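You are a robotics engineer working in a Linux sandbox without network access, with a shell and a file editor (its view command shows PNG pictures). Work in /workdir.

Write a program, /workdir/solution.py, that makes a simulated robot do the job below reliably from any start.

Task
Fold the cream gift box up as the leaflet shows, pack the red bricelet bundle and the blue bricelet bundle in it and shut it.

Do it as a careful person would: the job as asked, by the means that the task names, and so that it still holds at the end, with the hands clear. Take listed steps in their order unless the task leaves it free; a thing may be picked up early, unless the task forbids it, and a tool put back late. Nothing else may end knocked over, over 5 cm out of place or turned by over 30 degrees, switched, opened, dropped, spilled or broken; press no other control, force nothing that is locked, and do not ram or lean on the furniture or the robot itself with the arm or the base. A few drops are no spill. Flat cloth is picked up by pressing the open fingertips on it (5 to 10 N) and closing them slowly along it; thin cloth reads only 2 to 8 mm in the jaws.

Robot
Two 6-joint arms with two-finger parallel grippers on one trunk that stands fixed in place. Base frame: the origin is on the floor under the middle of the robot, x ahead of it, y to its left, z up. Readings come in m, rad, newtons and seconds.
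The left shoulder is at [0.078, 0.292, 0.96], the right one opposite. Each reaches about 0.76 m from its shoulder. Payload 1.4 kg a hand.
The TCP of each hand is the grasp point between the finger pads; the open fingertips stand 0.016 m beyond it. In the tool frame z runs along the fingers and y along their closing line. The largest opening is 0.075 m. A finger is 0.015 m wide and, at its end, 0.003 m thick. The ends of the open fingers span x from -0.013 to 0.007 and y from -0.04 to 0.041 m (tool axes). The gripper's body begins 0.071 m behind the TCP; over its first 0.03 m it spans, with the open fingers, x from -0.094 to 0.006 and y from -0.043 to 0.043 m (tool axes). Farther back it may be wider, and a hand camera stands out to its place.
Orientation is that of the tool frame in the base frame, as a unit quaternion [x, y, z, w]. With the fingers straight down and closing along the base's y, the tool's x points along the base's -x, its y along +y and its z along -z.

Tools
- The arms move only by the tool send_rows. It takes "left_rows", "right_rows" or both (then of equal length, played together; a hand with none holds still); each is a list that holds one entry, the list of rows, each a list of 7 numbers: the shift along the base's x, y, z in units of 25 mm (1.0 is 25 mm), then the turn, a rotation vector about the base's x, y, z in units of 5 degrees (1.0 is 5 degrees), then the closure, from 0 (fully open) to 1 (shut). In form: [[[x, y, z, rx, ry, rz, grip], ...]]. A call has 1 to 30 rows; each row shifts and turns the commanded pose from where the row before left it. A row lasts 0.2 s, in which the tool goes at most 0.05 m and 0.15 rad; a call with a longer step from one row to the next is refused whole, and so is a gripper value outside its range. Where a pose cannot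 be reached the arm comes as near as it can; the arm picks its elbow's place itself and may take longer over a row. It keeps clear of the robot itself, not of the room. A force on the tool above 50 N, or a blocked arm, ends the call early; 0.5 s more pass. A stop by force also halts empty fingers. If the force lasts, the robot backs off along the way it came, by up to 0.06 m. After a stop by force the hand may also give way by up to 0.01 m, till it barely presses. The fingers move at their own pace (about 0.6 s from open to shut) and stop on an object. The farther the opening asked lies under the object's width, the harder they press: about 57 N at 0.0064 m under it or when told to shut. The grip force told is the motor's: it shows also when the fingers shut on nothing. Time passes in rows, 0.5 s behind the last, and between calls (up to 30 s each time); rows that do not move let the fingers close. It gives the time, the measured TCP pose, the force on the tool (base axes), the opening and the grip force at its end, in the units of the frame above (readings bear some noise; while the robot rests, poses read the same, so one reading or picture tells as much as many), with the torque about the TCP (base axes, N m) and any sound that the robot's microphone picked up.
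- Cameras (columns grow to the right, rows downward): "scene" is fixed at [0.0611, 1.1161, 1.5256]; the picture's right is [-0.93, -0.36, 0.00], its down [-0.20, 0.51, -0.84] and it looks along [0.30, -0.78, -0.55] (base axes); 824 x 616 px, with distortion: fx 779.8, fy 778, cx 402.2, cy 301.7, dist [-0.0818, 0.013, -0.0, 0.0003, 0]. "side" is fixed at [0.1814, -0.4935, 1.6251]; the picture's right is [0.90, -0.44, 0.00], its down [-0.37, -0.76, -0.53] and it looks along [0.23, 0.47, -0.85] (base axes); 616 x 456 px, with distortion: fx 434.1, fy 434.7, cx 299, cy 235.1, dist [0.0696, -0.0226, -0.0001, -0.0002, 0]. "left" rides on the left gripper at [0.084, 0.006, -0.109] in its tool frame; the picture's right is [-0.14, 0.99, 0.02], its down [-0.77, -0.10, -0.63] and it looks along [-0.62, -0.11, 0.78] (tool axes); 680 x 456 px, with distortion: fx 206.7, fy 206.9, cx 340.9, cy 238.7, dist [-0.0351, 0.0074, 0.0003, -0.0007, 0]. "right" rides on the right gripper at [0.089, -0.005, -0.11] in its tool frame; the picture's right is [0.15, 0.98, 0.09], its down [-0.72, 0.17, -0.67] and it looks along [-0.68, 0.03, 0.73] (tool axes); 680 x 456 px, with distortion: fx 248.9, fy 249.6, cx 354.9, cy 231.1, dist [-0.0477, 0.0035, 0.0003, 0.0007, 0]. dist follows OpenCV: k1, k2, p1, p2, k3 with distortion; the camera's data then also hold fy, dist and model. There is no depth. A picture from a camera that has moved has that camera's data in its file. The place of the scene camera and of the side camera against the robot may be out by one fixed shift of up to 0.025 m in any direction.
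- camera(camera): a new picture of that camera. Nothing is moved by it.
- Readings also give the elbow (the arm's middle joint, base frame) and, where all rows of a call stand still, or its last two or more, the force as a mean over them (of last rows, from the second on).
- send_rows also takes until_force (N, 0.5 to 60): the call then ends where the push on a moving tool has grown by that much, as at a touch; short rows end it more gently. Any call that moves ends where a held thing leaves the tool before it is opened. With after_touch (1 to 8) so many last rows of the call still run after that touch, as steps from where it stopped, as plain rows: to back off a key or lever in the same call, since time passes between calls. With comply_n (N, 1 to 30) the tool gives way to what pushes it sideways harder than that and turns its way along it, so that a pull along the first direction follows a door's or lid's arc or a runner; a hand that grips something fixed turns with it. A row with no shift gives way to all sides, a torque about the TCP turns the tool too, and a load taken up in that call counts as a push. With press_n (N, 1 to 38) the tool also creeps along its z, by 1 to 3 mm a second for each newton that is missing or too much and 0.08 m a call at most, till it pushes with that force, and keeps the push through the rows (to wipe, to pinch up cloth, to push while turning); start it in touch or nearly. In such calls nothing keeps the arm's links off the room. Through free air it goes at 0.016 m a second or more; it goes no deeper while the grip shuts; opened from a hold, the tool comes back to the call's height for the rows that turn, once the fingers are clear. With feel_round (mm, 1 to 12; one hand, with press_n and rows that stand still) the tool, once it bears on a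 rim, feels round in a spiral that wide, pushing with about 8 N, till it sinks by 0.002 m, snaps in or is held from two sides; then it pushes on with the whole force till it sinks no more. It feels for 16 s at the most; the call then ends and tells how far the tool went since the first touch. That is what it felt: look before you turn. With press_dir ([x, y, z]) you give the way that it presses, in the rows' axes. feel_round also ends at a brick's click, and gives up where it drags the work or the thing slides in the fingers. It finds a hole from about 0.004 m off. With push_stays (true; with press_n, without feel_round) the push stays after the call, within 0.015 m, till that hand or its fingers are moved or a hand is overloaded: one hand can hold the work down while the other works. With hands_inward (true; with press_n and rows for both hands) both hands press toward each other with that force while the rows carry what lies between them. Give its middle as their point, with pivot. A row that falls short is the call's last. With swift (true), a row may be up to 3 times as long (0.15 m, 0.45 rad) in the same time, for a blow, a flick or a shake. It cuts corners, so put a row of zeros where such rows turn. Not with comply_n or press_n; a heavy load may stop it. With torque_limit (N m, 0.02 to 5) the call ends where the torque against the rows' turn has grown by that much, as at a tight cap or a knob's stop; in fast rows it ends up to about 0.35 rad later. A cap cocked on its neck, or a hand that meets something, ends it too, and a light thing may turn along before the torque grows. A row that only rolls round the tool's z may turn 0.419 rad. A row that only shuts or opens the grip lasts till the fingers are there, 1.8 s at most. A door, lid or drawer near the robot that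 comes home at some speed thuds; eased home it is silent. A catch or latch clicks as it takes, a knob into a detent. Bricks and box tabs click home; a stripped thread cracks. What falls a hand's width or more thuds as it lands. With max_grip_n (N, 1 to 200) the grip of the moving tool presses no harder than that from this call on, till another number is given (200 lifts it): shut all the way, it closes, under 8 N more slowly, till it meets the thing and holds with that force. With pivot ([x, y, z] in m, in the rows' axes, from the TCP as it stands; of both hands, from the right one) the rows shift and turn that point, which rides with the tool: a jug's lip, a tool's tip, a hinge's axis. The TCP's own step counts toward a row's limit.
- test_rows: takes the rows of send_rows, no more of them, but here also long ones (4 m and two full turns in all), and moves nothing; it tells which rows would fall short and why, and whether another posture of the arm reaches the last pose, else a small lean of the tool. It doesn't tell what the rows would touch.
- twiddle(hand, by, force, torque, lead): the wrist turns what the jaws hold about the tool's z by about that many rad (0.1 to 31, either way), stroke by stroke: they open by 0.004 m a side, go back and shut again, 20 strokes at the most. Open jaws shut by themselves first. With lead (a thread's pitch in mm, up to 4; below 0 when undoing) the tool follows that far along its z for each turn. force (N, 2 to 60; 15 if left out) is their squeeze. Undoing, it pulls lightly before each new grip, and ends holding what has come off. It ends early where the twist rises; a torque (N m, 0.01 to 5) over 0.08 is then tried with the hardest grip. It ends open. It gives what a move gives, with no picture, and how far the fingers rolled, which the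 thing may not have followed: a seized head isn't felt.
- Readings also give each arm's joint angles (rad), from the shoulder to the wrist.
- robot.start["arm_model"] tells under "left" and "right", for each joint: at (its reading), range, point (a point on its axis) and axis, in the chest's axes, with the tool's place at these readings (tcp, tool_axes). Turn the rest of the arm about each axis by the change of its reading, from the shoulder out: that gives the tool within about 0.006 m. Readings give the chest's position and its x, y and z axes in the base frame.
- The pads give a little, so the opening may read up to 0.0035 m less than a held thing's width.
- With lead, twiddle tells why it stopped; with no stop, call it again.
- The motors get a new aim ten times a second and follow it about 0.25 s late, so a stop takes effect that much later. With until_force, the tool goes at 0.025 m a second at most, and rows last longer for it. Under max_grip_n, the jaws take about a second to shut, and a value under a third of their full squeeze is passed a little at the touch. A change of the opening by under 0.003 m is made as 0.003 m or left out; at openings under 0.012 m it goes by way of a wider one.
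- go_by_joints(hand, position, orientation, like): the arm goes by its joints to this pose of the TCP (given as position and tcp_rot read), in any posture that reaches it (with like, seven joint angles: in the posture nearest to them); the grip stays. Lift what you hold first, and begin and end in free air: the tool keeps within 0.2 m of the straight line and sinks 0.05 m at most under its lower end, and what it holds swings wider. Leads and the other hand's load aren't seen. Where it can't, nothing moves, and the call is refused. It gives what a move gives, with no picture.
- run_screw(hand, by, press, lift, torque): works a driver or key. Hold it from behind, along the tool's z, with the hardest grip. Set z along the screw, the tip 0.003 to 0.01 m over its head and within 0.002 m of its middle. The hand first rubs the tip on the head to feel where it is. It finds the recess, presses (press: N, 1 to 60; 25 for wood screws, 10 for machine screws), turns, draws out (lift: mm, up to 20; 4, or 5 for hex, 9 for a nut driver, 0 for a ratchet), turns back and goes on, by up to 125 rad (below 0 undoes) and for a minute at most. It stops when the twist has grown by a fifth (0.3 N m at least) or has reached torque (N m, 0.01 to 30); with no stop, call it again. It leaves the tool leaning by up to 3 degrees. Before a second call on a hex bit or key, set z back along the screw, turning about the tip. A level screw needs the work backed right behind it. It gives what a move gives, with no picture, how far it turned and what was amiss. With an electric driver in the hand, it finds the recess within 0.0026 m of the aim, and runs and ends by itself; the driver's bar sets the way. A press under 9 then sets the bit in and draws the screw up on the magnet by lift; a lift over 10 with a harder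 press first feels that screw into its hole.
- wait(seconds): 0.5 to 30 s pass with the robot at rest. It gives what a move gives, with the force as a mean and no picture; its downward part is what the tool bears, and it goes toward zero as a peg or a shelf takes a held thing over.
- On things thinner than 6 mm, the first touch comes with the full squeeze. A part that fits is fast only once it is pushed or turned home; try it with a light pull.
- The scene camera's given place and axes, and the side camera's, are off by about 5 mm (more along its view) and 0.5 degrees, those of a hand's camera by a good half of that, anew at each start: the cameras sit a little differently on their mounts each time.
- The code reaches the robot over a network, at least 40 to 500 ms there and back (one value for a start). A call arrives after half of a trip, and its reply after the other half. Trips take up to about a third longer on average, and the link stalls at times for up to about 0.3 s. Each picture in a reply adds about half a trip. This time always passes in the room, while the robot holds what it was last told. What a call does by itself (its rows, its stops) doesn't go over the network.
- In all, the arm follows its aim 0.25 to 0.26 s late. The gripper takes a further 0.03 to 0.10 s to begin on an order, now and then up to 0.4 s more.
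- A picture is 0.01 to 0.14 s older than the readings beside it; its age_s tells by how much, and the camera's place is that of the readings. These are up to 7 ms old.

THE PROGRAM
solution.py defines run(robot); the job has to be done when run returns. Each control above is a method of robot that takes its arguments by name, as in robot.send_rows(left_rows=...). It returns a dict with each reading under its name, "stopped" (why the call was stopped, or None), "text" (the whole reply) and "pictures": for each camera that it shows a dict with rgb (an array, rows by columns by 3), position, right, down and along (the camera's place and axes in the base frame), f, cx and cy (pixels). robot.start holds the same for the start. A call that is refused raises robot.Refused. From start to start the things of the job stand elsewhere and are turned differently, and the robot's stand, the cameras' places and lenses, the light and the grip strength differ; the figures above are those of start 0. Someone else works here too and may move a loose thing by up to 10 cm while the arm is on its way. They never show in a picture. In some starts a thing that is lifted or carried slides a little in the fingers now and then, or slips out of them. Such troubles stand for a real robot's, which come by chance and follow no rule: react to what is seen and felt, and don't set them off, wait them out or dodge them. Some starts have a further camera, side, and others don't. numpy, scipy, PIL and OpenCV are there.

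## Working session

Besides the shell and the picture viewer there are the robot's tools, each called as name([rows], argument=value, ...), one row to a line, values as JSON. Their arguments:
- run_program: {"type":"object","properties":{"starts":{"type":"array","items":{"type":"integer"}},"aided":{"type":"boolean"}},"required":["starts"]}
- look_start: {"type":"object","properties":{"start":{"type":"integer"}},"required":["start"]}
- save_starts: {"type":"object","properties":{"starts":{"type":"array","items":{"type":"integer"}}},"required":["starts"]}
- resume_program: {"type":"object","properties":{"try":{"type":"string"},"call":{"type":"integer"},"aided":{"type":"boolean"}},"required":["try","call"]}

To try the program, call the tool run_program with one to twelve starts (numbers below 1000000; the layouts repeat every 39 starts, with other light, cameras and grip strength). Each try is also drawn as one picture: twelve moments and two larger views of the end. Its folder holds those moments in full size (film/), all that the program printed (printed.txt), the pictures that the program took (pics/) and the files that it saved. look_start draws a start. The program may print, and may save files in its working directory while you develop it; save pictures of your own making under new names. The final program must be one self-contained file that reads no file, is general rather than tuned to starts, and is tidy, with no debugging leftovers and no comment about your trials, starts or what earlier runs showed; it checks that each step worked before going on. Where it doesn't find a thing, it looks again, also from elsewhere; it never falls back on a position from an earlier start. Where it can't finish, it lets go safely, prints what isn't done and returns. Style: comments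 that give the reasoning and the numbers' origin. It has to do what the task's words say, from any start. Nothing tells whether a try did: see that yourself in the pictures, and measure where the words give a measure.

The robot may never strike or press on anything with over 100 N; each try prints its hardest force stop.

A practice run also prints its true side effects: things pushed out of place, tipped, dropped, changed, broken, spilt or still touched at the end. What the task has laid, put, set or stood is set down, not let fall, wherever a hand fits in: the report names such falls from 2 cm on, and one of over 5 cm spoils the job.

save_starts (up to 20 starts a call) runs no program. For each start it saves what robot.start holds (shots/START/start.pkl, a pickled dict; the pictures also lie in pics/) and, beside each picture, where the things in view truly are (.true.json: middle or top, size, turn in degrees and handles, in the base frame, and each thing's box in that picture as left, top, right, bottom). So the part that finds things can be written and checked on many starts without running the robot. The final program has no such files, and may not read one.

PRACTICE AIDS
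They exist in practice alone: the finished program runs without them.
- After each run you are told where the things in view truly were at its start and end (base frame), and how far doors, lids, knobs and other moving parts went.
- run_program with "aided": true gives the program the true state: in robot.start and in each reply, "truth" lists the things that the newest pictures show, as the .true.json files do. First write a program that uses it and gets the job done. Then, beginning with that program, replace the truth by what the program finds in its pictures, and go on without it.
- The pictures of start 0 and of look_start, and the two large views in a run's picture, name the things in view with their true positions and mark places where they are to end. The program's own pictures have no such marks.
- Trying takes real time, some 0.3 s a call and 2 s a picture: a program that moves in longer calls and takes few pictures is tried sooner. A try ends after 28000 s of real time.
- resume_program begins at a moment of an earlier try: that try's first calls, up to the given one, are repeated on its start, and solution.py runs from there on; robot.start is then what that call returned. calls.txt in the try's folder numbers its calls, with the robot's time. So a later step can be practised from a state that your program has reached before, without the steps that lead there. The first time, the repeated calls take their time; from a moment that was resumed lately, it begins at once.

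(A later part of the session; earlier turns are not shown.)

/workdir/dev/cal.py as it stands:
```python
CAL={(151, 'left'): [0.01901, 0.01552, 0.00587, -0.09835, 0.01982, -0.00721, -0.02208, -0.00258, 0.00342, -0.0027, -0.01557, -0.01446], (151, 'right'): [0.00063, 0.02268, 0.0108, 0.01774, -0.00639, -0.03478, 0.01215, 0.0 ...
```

resume_program(try="047_start9", call=89, aided=true)

```text
start 9: the program ran to its end; ended at 391 s after 39 calls; force stops 0; side effects: none; picture: runs/049_start9/film.png
truly, at the start (base frame, m): cream gift box middle [0.405, -0.016, 0.738], turned 6.0 degrees; bricelet bundle middle [0.553, -0.382, 0.749], turned -113.0 degrees; cream gift box inside top [0.405, -0.015, 0.739], turned 6.0 degrees; bricelet bundle middle [0.401, 0.48, 0.749], turned -152.0 degrees; cream gift box lid middle [0.384, 0.196, 0.738], turned to 0.0 degrees (shut 90.0, open 0.0); cream gift box left lid wing middle [0.293, 0.191, 0.738], turned to 0.0 degrees (shut 90.0, open 0.0); cream gift box back wall middle [0.394, 0.093, 0.738], turned to -0.0 degrees (shut 90.0, open 0.0); cream gift box left back ear middle [0.294, 0.082, 0.738], turned to 0.0 degrees (shut 90.0, open 0.0); cream gift box lid flap middle [0.375, 0.296, 0.738], turned to 0.0 degrees (shut 90.0, open 0.0); cream gift box right lid wing middle [0.475, 0.209, 0.738], turned to 0.0 degrees (shut 90.0, open 0.0); cream gift box right back ear middle [0.495, 0.102, 0.738], turned to 0.0 degrees (shut 90.0, open 0.0); cream gift box left side middle [0.304, -0.026, 0.738], turned to -0.0 degrees (shut 90.0, open 0.0); cream gift box right side middle [0.506, -0.007, 0.738], turned to -0.0 degrees (shut 90.0, open 0.0); cream gift box front wall middle [0.416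, -0.125, 0.738], turned to -0.0 degrees (shut 90.0, open 0.0); cream gift box left front ear middle [0.315, -0.134, 0.738], turned to -0.0 degrees (shut 90.0, open 0.0); cream gift box inner wall middle [0.421, -0.182, 0.738], turned to -0.0 degrees (shut 90.0, open 0.0)
truly, at the end (base frame, m): cream gift box middle [0.387, -0.061, 0.738], turned 7.0 degrees; bricelet bundle middle [0.553, -0.382, 0.749], turned -113.0 degrees; cream gift box inside top [0.387, -0.059, 0.739], turned 7.0 degrees; bricelet bundle middle [0.401, 0.48, 0.749], turned -152.0 degrees; cream gift box right lid wing middle [0.443, 0.165, 0.752], turned to 47.9 degrees (shut 90.0, open 0.0); cream gift box left lid wing middle [0.271, 0.143, 0.746], turned to 25.0 degrees (shut 90.0, open 0.0); cream gift box lid middle [0.36, 0.151, 0.738], turned to 0.0 degrees (shut 90.0, open 0.0); cream gift box lid flap middle [0.35, 0.226, 0.758], turned to 100.3 degrees (shut 90.0, open 0.0); cream gift box left back ear middle [0.329, 0.016, 0.763], turned to 84.9 degrees (shut 90.0, open 0.0); cream gift box back wall middle [0.373, 0.048, 0.738], turned to -0.0 degrees (shut 90.0, open 0.0); cream gift box right back ear middle [0.424, 0.033, 0.763], turned to 73.5 degrees (shut 90.0, open 0.0); cream gift box left side middle [0.312, -0.07, 0.763], turned to 90.0 degrees (shut 90.0, open 0.0); cream gift box right side middle [0.462, -0.051, 0.763], turned to 90.0 degrees (shut 90.0, open 0.0); cream gift box wall top middle [0.397, -0.141, 0.789], turned to 80.5 degrees (shut 90.0, open 0.0); cream gift box inner wall middle [0.397, -0.137, 0.765], turned to 98.6 degrees (shut 90.0, open 0.0); cream gift box front wall middle [0.398, -0.144, 0.763], turned to 89.5 degrees (shut 90.0, open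 0.0)
truly, parts that move: cream gift box lid turns from 90 (shut) to 0 (open) degrees: 0 at the start, 0 to 0.1 on the way, 0 at the end; cream gift box left lid wing turns from 90 (shut) to 0 (open) degrees: 0 at the start, 0 to 53.4 on the way, 25 at the end; cream gift box back wall turns from 90 (shut) to 0 (open) degrees: -0 at the start, -0.1 to -0 on the way, -0 at the end; cream gift box left back ear turns from 90 (shut) to 0 (open) degrees: 0 at the start, 0 to 85 on the way, 84.9 at the end; cream gift box lid flap turns from 90 (shut) to 0 (open) degrees: 0 at the start, 0 to 172 on the way, 100.3 at the end; cream gift box right lid wing turns from 90 (shut) to 0 (open) degrees: 0 at the start, 0 to 85.7 on the way, 47.9 at the end; cream gift box right back ear turns from 90 (shut) to 0 (open) degrees: 0 at the start, 0 to 73.6 on the way, 73.5 at the end; cream gift box left side turns from 90 (shut) to 0 (open) degrees: -0 at the start, -0 to 90 on the way, 90 at the end
#96   up 1.04 | 385 -65 6 0 | FW=90 IW=99 LBE=85 LS=90 LF=56 RBE=74 RS=90 WT=80 | l -2,314,31 F-5,9,6 w41/4
#100   sweep 170 | 385 -65 6 0 | LF=172 | l -4,266,1 F-3,3,15 w40/0
#101   rel | 385 -65 6 0 | LF=100 |
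#108   up 1.81 | 384 -64 6 0 | LLW=12 | l -25,214,57 F1,-2,-2 w40/0
#112   sweep 170 | 384 -64 6 0 | LLW=21 | l -111,228,6 F-13,1,26 w42/6
#113   rel | 384 -63 6 0 | LLW=25 |
#120   up 0.97 | 387 -61 7 0 | RLW=34 | l 97,238,19 F14,0,0 w41/6
#124   sweep 170 | 387 -61 7 0 | RLW=86 | l 67,232,-2 F4,2,8 w40/1
#125   rel | 387 -61 7 0 | RLW=48 |
```

```bash
cd /workdir && ls dev tmp && cat mk.sh && cat dev/motion.py
```

```text
dev:
cal.py
e1.py
e10.py
e11.py
e12.py
e2.py
e3.py
e4.py
e5.py
e6.py
e7.py
e8.py
e9.py
ik.py
motion.py
ops.py

tmp:
a.png
av10.png
av33.png
av9.png
b.png
col.npy
col.py
err.py
err2.py
fit0.py
fr.py
lg.py
lg2.py
lib.py
lv.py
m.png
mont.py
ov.py
pnp10.pkl
pnp33.pkl
pnp9.pkl
stiff.py
cd /workdir; cat dev/motion.py dev/ik.py dev/cal.py dev/ops.py dev/$1.py > solution.py
import numpy as np, cv2
from scipy.spatial.transform import Rotation as Rot
TIP=0.016
Z=np.array([0,0,1.])
def rotv(v): return Rot.from_rotvec(np.asarray(v,float)).as_matrix()
def rz(deg): return rotv(Z*np.radians(deg))
def logr(R): return Rot.from_matrix(R).as_rotvec()
def hdir(deg): return np.array([np.cos(np.radians(deg)),np.sin(np.radians(deg)),0])
def tool(cam,lean_dir=0,lean=0):
    """fingers down, camera towards heading cam; body leans towards lean_dir by lean degrees"""
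    x=hdir(cam); R=np.column_stack([x,np.cross(-Z,x),-Z])
    return rotv(np.cross(Z,hdir(lean_dir))*np.radians(lean))@R
def wrench(f): f=np.atleast_1d(np.asarray(f,float)); return np.r_[f,np.zeros(6-len(f))]
def gap(w): return float(np.clip(1-w/.075,0,1))
def ints(v): return ','.join(str(int(round(x))) for x in v)
class Hand:
    def __init__(s,rig,name):
        s.rig=rig; s.name=name; s.off=np.array([0,0,TIP]); s.F=np.zeros(6); s.slip=np.zeros(6); s.q=None; s.grip=0. if rig.last[name+'_gripper_width']>.05 else 1.
        s.cal=np.array(CAL[int(round(rig.last['truth'][0]['size'][0]*1000)),name]); s.sync()
    def err(s,p,R):
        q=ik(s.name,p,R); P,A=chain(s.name,q); return np.cross(A,p-P).T@s.cal[:6]+s.cal[6:9],A.T@s.cal[:6]+s.cal[9:]
    def toraw(s,p,R):
        q,S=p,R
        for i in range(2):
            d,w=s.err(q,S); q,S=p-d,rotv(-w)@R
        return q,S
    def rawread(s):
        r=s.rig.last; return np.array(r[s.name+'_position']),Rot.from_quat(r[s.name+'_tcp_rot']).as_matrix()
    def read(s):
        p,R=s.rawread(); d,w=s.err(p,R); return p+d,rotv(w)@R
    def sync(s): s.F=np.zeros(6); s.p,s.R=s.read(); s.raw=s.rawread()
    def tip(s):
        p,R=s.read(); return p+R@s.off
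    def ctip(s): return s.p+s.R@s.off
    def force(s): return np.array(s.rig.last[s.name+'_wrist_force'])
    def plan(s,way,v):
        out=[]; t,R,g,F=s.ctip(),s.R,s.grip,s.F
        for w in way:
            w=list(w)+[None]*4
            t1=t if w[0] is None else np.asarray(w[0],float); R1=R if w[1] is None else w[1]; g1=g if w[2] is None else w[2]; F1=F if w[3] is None else wrench(w[3])
            rv=logr(R1@R.T)
            n=w[4] or int(max(1,np.ceil(np.linalg.norm(t1-t)/(v*.2)-1e-6),np.ceil(np.linalg.norm(rv)/min(.11,v*2)),np.ceil(np.linalg.norm(F1-F)/2)))
            n=int(max(n,np.ceil(np.linalg.norm(rv)/.13+np.linalg.norm(F1-F)/8),np.ceil(np.linalg.norm(t1-t)/.04)))
            for i in range(1,n+1):
                Ri=rotv(rv*i/n)@R; out.append((t+(t1-t)*i/n-Ri@s.off,Ri,g+(g1-g)*i/n,F+(F1-F)*i/n))
            t,R,g,F=t1,R1,g1,F1
        return out
    def command(s,p,R,F):
        p,R=s.toraw(p,R); q=ik(s.name,p,R)
        for i in range(40):
            e=max(q[3]-1.49,.5-q[2])
            if e<=.002: break
            S=rotv(-chain(s.name,q)[1][1]*min(e*.4,.03))@R; p,R=p+(R-S)@s.off,S; q=ik(s.name,p,R)
        if s.q is not None: s.slip=np.clip(s.slip+(q-s.q)/.006,-1,1)
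        s.q=q; dq=BAND*s.slip+BIAS+jac(s.name,q,p+R@s.off).T@F/KP
        m=np.minimum(q+dq-LIMITS[:,0],LIMITS[:,1]-q-dq); m[2]=min(q[2],q[2]+dq[2])-.26
        if m.min()<0: raise SystemExit(print('LIMIT',s.name,m.argmin()+1,p.round(3)))
        p0,R0=fk(s.name,q); p1,R1=fk(s.name,q+dq)
        return p+p1-p0,R1@R0.T@R
BAND=np.array([5,14,12,7,7,6])/1000; BIAS=np.array([-1,0,-7,6,0,-3])/1000; KP=np.array([80,80,80,10,10,10.])
class Rig:
    def __init__(s,robot):
        s.robot=robot; s.n=0; s.last=robot.start; s.L=Hand(s,'left'); s.R=Hand(s,'right')
    def go(s,ways,v=.1,**kw):
        plans={h:h.plan(w,v) for h,w in ways.items()}
        n=max(map(len,plans.values()))
        for p in plans.values(): p+= [p[-1]]*(n-len(p))
        for i in range(0,n,30):
            a={}
            for h,p in plans.items():
                rows=[]
                for (q,R,g,F) in p[i:i+30]:
                    h.F=F; raw=h.command(q,R,F); rows.append([*((raw[0]-h.raw[0])/.025),*(np.degrees(logr(raw[1]@h.raw[1].T))/5),g]); h.p,h.R,h.grip,h.raw=q,R,g,raw; LOG.append(('cmd',h.name,ik(h.name,*raw)))
                a[h.name+'_rows']=[np.array(rows).tolist()]
            s.last=s.robot.send_rows(**a,**kw); s.n+=1
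            LOG.append(('state',s.last['time'],[{k:v for k,v in vars(h).items() if k!='rig'} for h in (s.L,s.R)]))
            LOG.append(('read',{k:v for k,v in s.last.items() if k!='pictures'}))
            if 'short' in s.last['text']: raise SystemExit(print('   !!',[l[:6]+l[60:] for l in s.last['text'].split('\n') if 'short' in l]))
            ex=[l for l in s.last['text'].split('\n') if 'sound' in l or 'click' in l or 'heard' in l]
            if ex: print('   SOUND',ex)
            if s.last['stopped']:
                if 'until_force' not in kw: print('   STOP',s.last['stopped'])
                for h in plans:
                    if 'until_force' in kw:
                        z=h.read()[0][2]; h.p=np.array([*h.p[:2],z]); h.raw=h.toraw(h.p,h.R)
                    else: h.sync()
                return False
        return True
class Truth:
    def __init__(s,rig):
        s.rig=rig; s.T={}; s.seen={}; s.up()
        b=s.T['box']; s.W,s.D=b['size'][:2]; s.z0=b['foot_top_z'][0]
        k=[k for k in('left side','right side','front wall','back wall') if k in s.T]
        s.H=np.mean([2*np.linalg.norm(np.subtract(s.T[q]['centre'],s.T[q]['pivot'])) for q in k])
    def up(s,r=None):
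        s.fresh=set(); s.B=[]
        for t in (r or s.rig.last)['truth']:
            if 'bundle' in t['name']: s.B.append(t); continue
            k=t['name'].replace('cream gift box','').strip() or 'box'; s.T[k]=t; s.fresh.add(k)
        b=s.T['box']; s.yaw=b['yaw']; s.o=np.array([*b['centre'][:2],getattr(s,'z0',b['foot_top_z'][0])])
    def P(s,x,y,z): return s.o+rz(s.yaw)@np.array([x,y,z])
    def loc(s,p): return rz(-s.yaw)@(p-s.o)
    def tool(s,cam,ld=0,l=0): return rz(s.yaw)@tool(cam,ld,l)
    def show(s,tag,*hands):
        o,y=s.o,s.yaw; s.up(); b=s.T['box']; 
        ab=lambda k:''.join(w[0] for w in k.split()).upper()
        print(f"#{s.rig.n}",tag,'|',*[round(v*1000) for v in b['centre'][:2]],round(b['yaw']),b['tilt'],'|',' '.join(f"{ab(k)}={t['now']:.0f}" for k,t in sorted(s.T.items()) if k in s.fresh and abs(t.get("now",0)-s.seen.get(k,0))>1.5),'|',*[f"{h.name[0]} {ints(s.loc(h.tip())*1000)} F{ints(rz(-s.yaw)@h.force())} w{s.rig.last[h.name+'_gripper_width']*1000:.0f}/{s.rig.last[h.name+'_finger_force']:.0f}" for h in hands])
        s.o,s.yaw=o,y; s.seen.update({k:t.get("now",0) for k,t in s.T.items() if abs(t.get("now",0)-s.seen.get(k,0))>1.5})
def snap(rig,tag,*cams):
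    for c in cams:
        rig.n+=1; r=rig.robot.camera(camera=c); cv2.imwrite(f'{tag}_{c}.png',r['pictures'][c]['rgb'][...,::-1])

def settle(rig,h,target,tol=.0015,n=4):
    for i in range(n):
        e=target-h.tip()
        if np.linalg.norm(e)<tol: break
        rig.go({h:[(h.ctip()+.8*e,),(None,)]})
def press(rig,h,z,d=.012):
    t=h.ctip().copy(); t[2]+=z-h.tip()[2]-d; rig.go({h:[(t,)]},v=.03); return h.tip()[2]
LOG=[]
def run(robot):
    import pickle
    try: main(robot)
    except SystemExit: pass
    finally: pickle.dump(LOG,open('log.pkl','wb'))
def resumed(rig,dz=.07):
    """after resume_program: lift both hands, then make the commanded pose known"""
    rig.go({h:[(h.ctip()+Z*dz,)] for h in (rig.L,rig.R)})
    for h in (rig.L,rig.R): h.sync()

def restore(rig,run,n):
    import pickle
    rig.n=n
    st=[e for e in pickle.load(open(f'/workdir/runs/{run}/log.pkl','rb')) if e[0]=='state' and e[1]<=rig.last['time']+.01][-1]
    for h,d in zip((rig.L,rig.R),st[2]): vars(h).update(d)
```

```bash
cd /workdir && cat dev/ik.py dev/cal.py dev/ops.py dev/e9.py dev/e11.py
```

```text
LIMITS=np.array([[-2.58,3.01],[-1.535,2.059],[.035,3.05],[-1.535,1.535],[.035,3.106],[-2.059,2.059]])
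def ik(name,tcp,R):
    sg=1 if name=='right' else -1
    w=tcp-.166*R[:,2]-.044*R[:,0]-np.array([.06,-.3*sg,.96])
    a=np.arctan2(w[1],w[0]); rad=np.array([np.cos(a),np.sin(a),0]); lat=np.cross(Z,rad)
    z=R[:,2]; phi=np.arctan2(z@rad,z[2])%(2*np.pi); b=np.arcsin(z@lat)
    r=np.hypot(w[0],w[1])-.02-.074*np.sin(phi); h=w[2]-.074*np.cos(phi)
    l1,l2=.264,.2522; c=(r*r+h*h-l1*l1-l2*l2)/(2*l1*l2)
    c=np.clip(c,-1,1)
    e=np.arccos(c); q2=np.arctan2(r,h)-np.arctan2(l2*np.sin(e),l1+l2*c); q3=e+.240
    x0=rad*np.cos(phi)-Z*np.sin(phi)
    roll=np.arctan2(np.cross(x0,R[:,0])@z,x0@R[:,0])
    return np.array([a*sg,q2,q3,phi-q2-q3,np.pi/2-b*sg,roll*sg])
def margin(name,tip,R):
    q=ik(name,tip-TIP*R[:,2],R)
    if q is None: return -1.,0
    m=np.minimum(q-LIMITS[:,0],LIMITS[:,1]-q); m[2]=min(m[2],q[2]-.45); return m.min(),int(m.argmin())+1
def chain(name,q):
    sg=1 if name=='right' else -1
    a=q[0]*sg; rad=np.array([np.cos(a),np.sin(a),0]); lat=np.cross(Z,rad); u=lambda t:rad*np.sin(t)+Z*np.cos(t)
    p1=np.array([.06,-.3*sg,.96]); p2=p1+.02*rad; p3=p2+.264*u(q[1]); p4=p3+.2522*u(q[1]+q[2]-.24); phi=q[1]+q[2]+q[3]; p5=p4+.074*u(phi)
    b=(np.pi/2-q[4])*sg; z=u(phi)*np.cos(b)+lat*np.sin(b); x0=u(phi+np.pi/2)
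    return np.array([p1,p2,p3,p4,p5,p5]),np.array([Z,lat,lat,lat,x0,z])
def jac(name,q,p):
    sg=1 if name=='right' else -1
    P,A=chain(name,q); A=A*np.array([sg,1,1,1,sg,sg])[:,None]; return np.r_[np.cross(A,p-P).T,A.T]
def fk(name,q):
    P,A=chain(name,q); z=A[5]; x=rotv(z*q[5]*(1 if name=='right' else -1))@A[4]
    return P[5]+.166*z+.044*x,np.column_stack([x,np.cross(z,x),z])
CAL={(151, 'left'): [0.01901, 0.01552, 0.00587, -0.09835, 0.01982, -0.00721, -0.02208, -0.00258, 0.00342, -0.0027, -0.01557, -0.01446], (151, 'right'): [0.00063, 0.02268, 0.0108, 0.01774, -0.00639, -0.03478, 0.01215, 0.0012, 0.00461, 0.00068, -0.01128, -0.00418], (159, 'left'): [-0.00599, -0.00483, 0.012, 0.04868, -0.01647, -0.01155, 0.01449, -0.00064, -0.00231, -0.00186, -0.00687, 0.00643], (159, 'right'): [-0.01431, -0.00456, 0.01809, -0.00871, -0.04946, 0.02276, 0.00051, -0.00259, -0.00412, -0.00378, -0.01129, 0.00142], (148, 'left'): [0.00883, 0.00458, -0.00608, 0.00239, 0.0242, 0.00267, -0.00048, -0.0003, -0.00458, -0.00108, -0.0074, -0.00248], (148, 'right'): [0.00217, -0.00557, 0.02039, -0.0179, -0.0093, -0.03585, 0.00097, 0.00062, -0.0019, -0.00126, -0.00998, -0.00466]}
def sn(a): return np.sin(np.radians(a))
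def cs(a): return np.cos(np.radians(a))
def leaned(cam,*leans):
    """leans: (direction vector, degrees)"""
    v=sum((np.asarray(d)*a for d,a in leans),np.zeros(3)); return rotv(np.cross(Z,v)*np.pi/180)@tool(cam)
def head(v): return np.degrees(np.arctan2(v[1],v[0]))
class Ops:
    def __init__(s,robot):
        s.rig=rig=Rig(robot); s.L,s.R=rig.L,rig.R; s.T=Truth(rig); s.go=rig.go
    def axes(s): return rz(s.T.yaw)[:,0],rz(s.T.yaw)[:,1]
    def side(s,h): return s.axes()[1]*(1 if h is s.L else -1)
    def over(s,h,p,R,g,zc=.08):
        t=h.ctip(); z=s.T.z0+zc
        return [([*t[:2],max(z,min(t[2],z+.05))],None,None,0),([*p[:2],z],R,g),(p,)]
    def lift(s,*hs,zc=.08):
        s.go({h:[(h.tip(),None,None,0,3),([*h.tip()[:2],s.T.z0+zc],)] for h in hs})
    def holdR(s,h): sd=s.side(h); ex=s.axes()[0]; return leaned(head(-ex+sd*.1),(sd,38),(-ex,8))
    def hold(s,h,p,N=14,R=None):
        h.off=np.array([0,0,TIP])
        s.go({h:s.over(h,p+Z*.015,s.holdR(h) if R is None else R,1)},v=.15)
        s.go({h:[(p-Z*.002,),(None,None,None,-N*Z)]},v=.03)
    def park(s,h):
        s.go({h:s.over(h,np.array([.36,.4*(1 if h is s.L else -1),s.T.z0+.12]),tool(180,180,10),1,.12)},v=.2)
    def drag(s,o,yaw):
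        T,L,R=s.T,s.L,s.R; T.up(); pts={R:np.array([0,-.02,-.002]),L:np.array([0,.22,-.002])}
        for h in pts: s.hold(h,T.P(*pts[h]),5)
        s.go({h:[(np.r_[o,T.z0]+rz(yaw)@pts[h],None,None,None,15)] for h in pts}); s.lift(L,R); T.show('drag'); T.up()
    def scoop(s,h,g,hinge,out,H,sd,sl,a1=52,P=13,Ft=4,N=26,w=.04):
        T=s.T; rad=lambda a:out*cs(a)+Z*sn(a)
        Rt=leaned(head(sd),(sd,sl)); Rt=rotv(np.cross(Z,out)*np.radians(8))@Rt
        h.off=np.array([0,np.sign(Rt[:,1]@out)*w/2,TIP]); p=hinge+out*(H+.008)
        s.go({h:s.over(h,p+Z*.005,Rt,gap(w),.07)},v=.15); N0=g.F.copy()
        s.go({h:[(p,None,None,-Z*4,4),(p-out*.008,None,None,-out*7-Z*4,6),(None,None,None,-out*P-Z*3,4)],g:[(None,None,None,-N*Z,8),(None,None,None,-N*Z+out*max(P-7,0),4)]},v=.02); 
        c=h.tip(); c=c-out*H
        s.go({h:[(c+H*rad(a),None,None,-(P-max(0,a-25)*.08)*rad(a)+rad(a+90)*Ft*min(1.,a/15),1) for a in range(2,a1+2,3)]}); T.show(f'  up {np.linalg.norm(h.tip()-c)/H:.2f}',h)
        d=.3*H; low=lambda a:c+H*rad(a)-d*rad(82)
        s.go({h:[(h.tip(),None,None,0),(h.tip()+out*.006+Z*.004,),(c+(H+.012)*rad(30),),(c+(H+.01)*out+Z*.003,)],g:[(None,None,None,-N*Z,7)]})
        s.go({h:[(low(20),None,None,-out*5+Z,5)]+[(low(a),None,None,-5*cs(a)*rad(a)+Ft*rad(a+90),1) for a in range(22,83,5)]})
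        return c,d
    def wall(s,h,g,hinge,out,H,a1,sd=None,sl=24,Ft=4,press=0):
        T=s.T; N0=g.F.copy(); rad=lambda a:out*cs(a)+Z*sn(a); c,d=s.scoop(h,g,hinge,out,H,s.side(h) if sd is None else sd,sl)
        s.go({h:[(c+(H-d-.003)*rad(a),None,None,Ft*rad(a+90),1) for a in range(85,a1+1,5)]+[(c+(H-d-.003)*rad(min(180,a1+18)),None,None,(Ft+press)*rad(min(270,a1+108))),(None,None,None,None,12)]}); T.show(f'  sweep {a1}',h)
        s.go({h:[(h.tip(),None,None,0),(c+rad(125)*(H-d),),(c+rad(95)*(H-d),),(c+rad(75)*(H-d),),(c+rad(80)*(H+.015),)],g:[(None,None,None,N0,5)]},v=.05); T.show('  rel')
    def centre(s,h,y=0): h.off=np.array([0,y,TIP])
    def ear(s,h,sx,sy,a1=152,aw=90,r=.032):
        T=s.T; T.up(); ex,ey=s.axes(); h.off=np.array([0,0,TIP])
        u=sx*ex*cs(aw)+Z*sn(aw); n=-sx*ex*sn(aw)+Z*cs(aw); c=T.P(sx*T.W/2,sy*(T.D/2-.003),.0015)+u*(T.H-.024)
        rad=lambda a:sy*ey*cs(a)+n*sn(a)
        Rt=lambda a:np.column_stack([sx*rad(a),np.cross(-u,sx*rad(a)),-u])
        s.go({h:s.over(h,c+r*rad(-20)+u*.04,Rt(0),gap(.07))},v=.15)
        s.go({h:[(c+r*rad(-20),),(c+r*rad(0),Rt(0),1,None,5)]},v=.06)
        s.go({h:[(c+r*rad(a),Rt(a),None,np.r_[0,0,0,np.cross(rad(0),rad(90))*.07],1) for a in np.linspace(0,a1,23)]+[(None,None,None,None,10)]}); T.show(f'  twist',h)
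        s.go({h:[(c+r*rad(a),Rt(a),None,0,1) for a in np.linspace(a1,88,11)]+[(None,None,gap(.02),None,3),(c+r*rad(88)+u*.045,)]}); T.show(f'  rel')
    def front(s):
        T,h,g=s.T,s.R,s.L; T.up(); ex,ey=s.axes(); H=T.H; out=-ey; rad=lambda a:out*cs(a)+Z*sn(a); c=T.P(-.008,-T.D/2,.0015); Ln=2*H+.005; w=.04
        Rt=lambda l:rotv(np.cross(Z,out)*np.radians(l))@leaned(head(-ex),(-ex,5))
        s.centre(g); s.centre(h,np.sign(Rt(0)[:,1]@out)*w/2); p=T.P(-T.W/2,.01,H-.02); Rg=leaned(head(ey),(ey,15)); e=c+out*Ln
        s.go({g:s.over(g,p+Z*.04,Rg,gap(.045)),h:s.over(h,e+out*.025+Z*.008,Rt(45),gap(w))},v=.15)
        s.go({g:[(p,),(None,None,1,None,4),(p+Z*.02,rotv(-ex*.05)@Rg,None,None,4)]},v=.06); T.show('tilt',g)
        s.go({h:[(e-out*.016+Z*.006,)]},v=.05); T.show('under',h)
        s.go({g:[(p+Z*.008,),(None,None,gap(.03),None,4),(p+Z*.055,)]},v=.06); T.show('let',h)
        s.hold(g,T.P(0,.03,0),22,leaned(head(ey),(ey,35))); T.show('held',h); r=Ln-.02
        s.go({h:[(c+r*rad(a),Rt(np.interp(a,[30,88],[45,5])),None,3*rad(a+90),1) for a in range(8,89,4)]}); T.show('up',h)
        c=c+Z*H; r=.034
        for a0 in(90,130,170): s.go({h:[(c+r*rad(a),None,None,6*rad(a+90)+2*ey,1) for a in range(a0+5,a0+41,5)]}); T.show('roll',h)
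        s.go({h:[(None,None,None,None,8),(h.tip(),None,None,0)]+[(c+r*rad(a)+out*.02*(200-a)/100,) for a in range(200,80,-20)]+[(c+Z*.02+out*.055,)]}); T.show('rel',h)
    def roll(s):
        T,h,g=s.T,s.R,s.L; T.up(); ex,ey=s.axes(); H=T.H; out=-ey; rad=lambda a:out*cs(a)+Z*sn(a); c=T.P(-.008,-T.D/2,.0015)
        Rt=lambda l:rotv(np.cross(Z,out)*np.radians(l))@leaned(head(-ex),(-ex,8))
        def jaws(p,l,w,F=None): return (p+rad(180-l)*w/2,Rt(l),gap(w),F,1)
        s.centre(h); r=H-.012
        j=jaws(c+(H+.01)*rad(10),48,.07); s.go({h:s.over(h,j[0],j[1],j[2],.11)},v=.15); T.show('at',h)
        s.go({h:[jaws(c+r*rad(a),48,.07,min(3,a/25)*rad(a+90)) for a in range(12,85,6)]}); T.show('up',h)
        s.go({h:[jaws(c+r*rad(88),l,w,3*ey) for l,w in zip(np.linspace(48,30,5),np.linspace(.07,.048,5))]}); T.show('over',h)
        s.go({h:[jaws(c+r*rad(88),l,w,3*ey-3*Z) for l,w in zip(np.linspace(30,0,8),np.linspace(.048,.042,8))]}); T.show('over',h); snap(s.rig,'b','right')
        for z,w in((H-.022,.036),(H-.03,.026),(H-.034,.014)):
            s.go({h:[jaws(c+z*Z-.003*ey,0,w,2*ey-10*Z)[:4]+(4,)]}); T.show('tuck',h)
        s.go({h:[(c+(H-.034)*Z+.0034*ey,None,1,-4*Z,2),(None,),(None,),(None,)]}); T.show('pinch',h)
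        s.go({h:[(None,None,gap(.04),0,4),(h.ctip()+Z*.06,)]}); T.show('rel',h)
def main(robot):
    o=Ops(robot); L,R,T=o.L,o.R,o.T; W,D,H=T.W,T.D,T.H
    o.drag([.365,-.05],3); ex,ey=o.axes(); o.park(R)
    o.hold(L,T.P(.045,.02,0)); o.wall(R,L,T.P(-W/2,0,0),-ex,H,145,press=17)
    o.lift(L); o.park(R); T.up(); o.hold(L,T.P(-.04,0.015,0)); o.wall(R,L,T.P(W/2,-.015,0),ex,H,145,press=17)
    o.lift(L,R); o.hold(R,T.P(0,-.12,0),10,leaned(180,(-ey,22))); o.ear(L,1,1)
    o.lift(L,R); o.hold(L,T.P(0,.2,0),10,leaned(180,(ey,22)))
    o.ear(R,-1,1); o.ear(R,-1,-1); o.ear(R,1,-1); o.lift(L)
    o.front(); o.roll(); snap(o.rig,'a','right')
def main(robot):
    s=o=Ops(robot); L,R,T=o.L,o.R,o.T; W,D,H=T.W,T.D,T.H; restore(o.rig,'047_start9',89); ex,ey=o.axes()
    o.lift(L); o.park(L); l0=D/2+H; l1=l0+D-.01; wx=W/2-.0044; ym=l0+.095
    o.hold(R,T.P(0,l0+.06,0),14,leaned(head(-ex),(-ey,28))); o.wall(L,R,T.P(0,l1,0),ey,H-.009,170,sd=-ex,sl=8,press=5); o.park(L)
    o.lift(R); T.up(); o.hold(R,T.P(.04,ym-.02,0)); o.wall(L,R,T.P(-wx,ym,0),-ex,H-.0085,170,press=5); o.park(L)
    o.lift(R); T.up(); o.hold(R,T.P(-.035,ym-.025,0)); o.wall(L,R,T.P(wx,ym+.005,0),ex,H-.0085,170,press=5); o.lift(L,R); snap(o.rig,'a','left','scene')
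```

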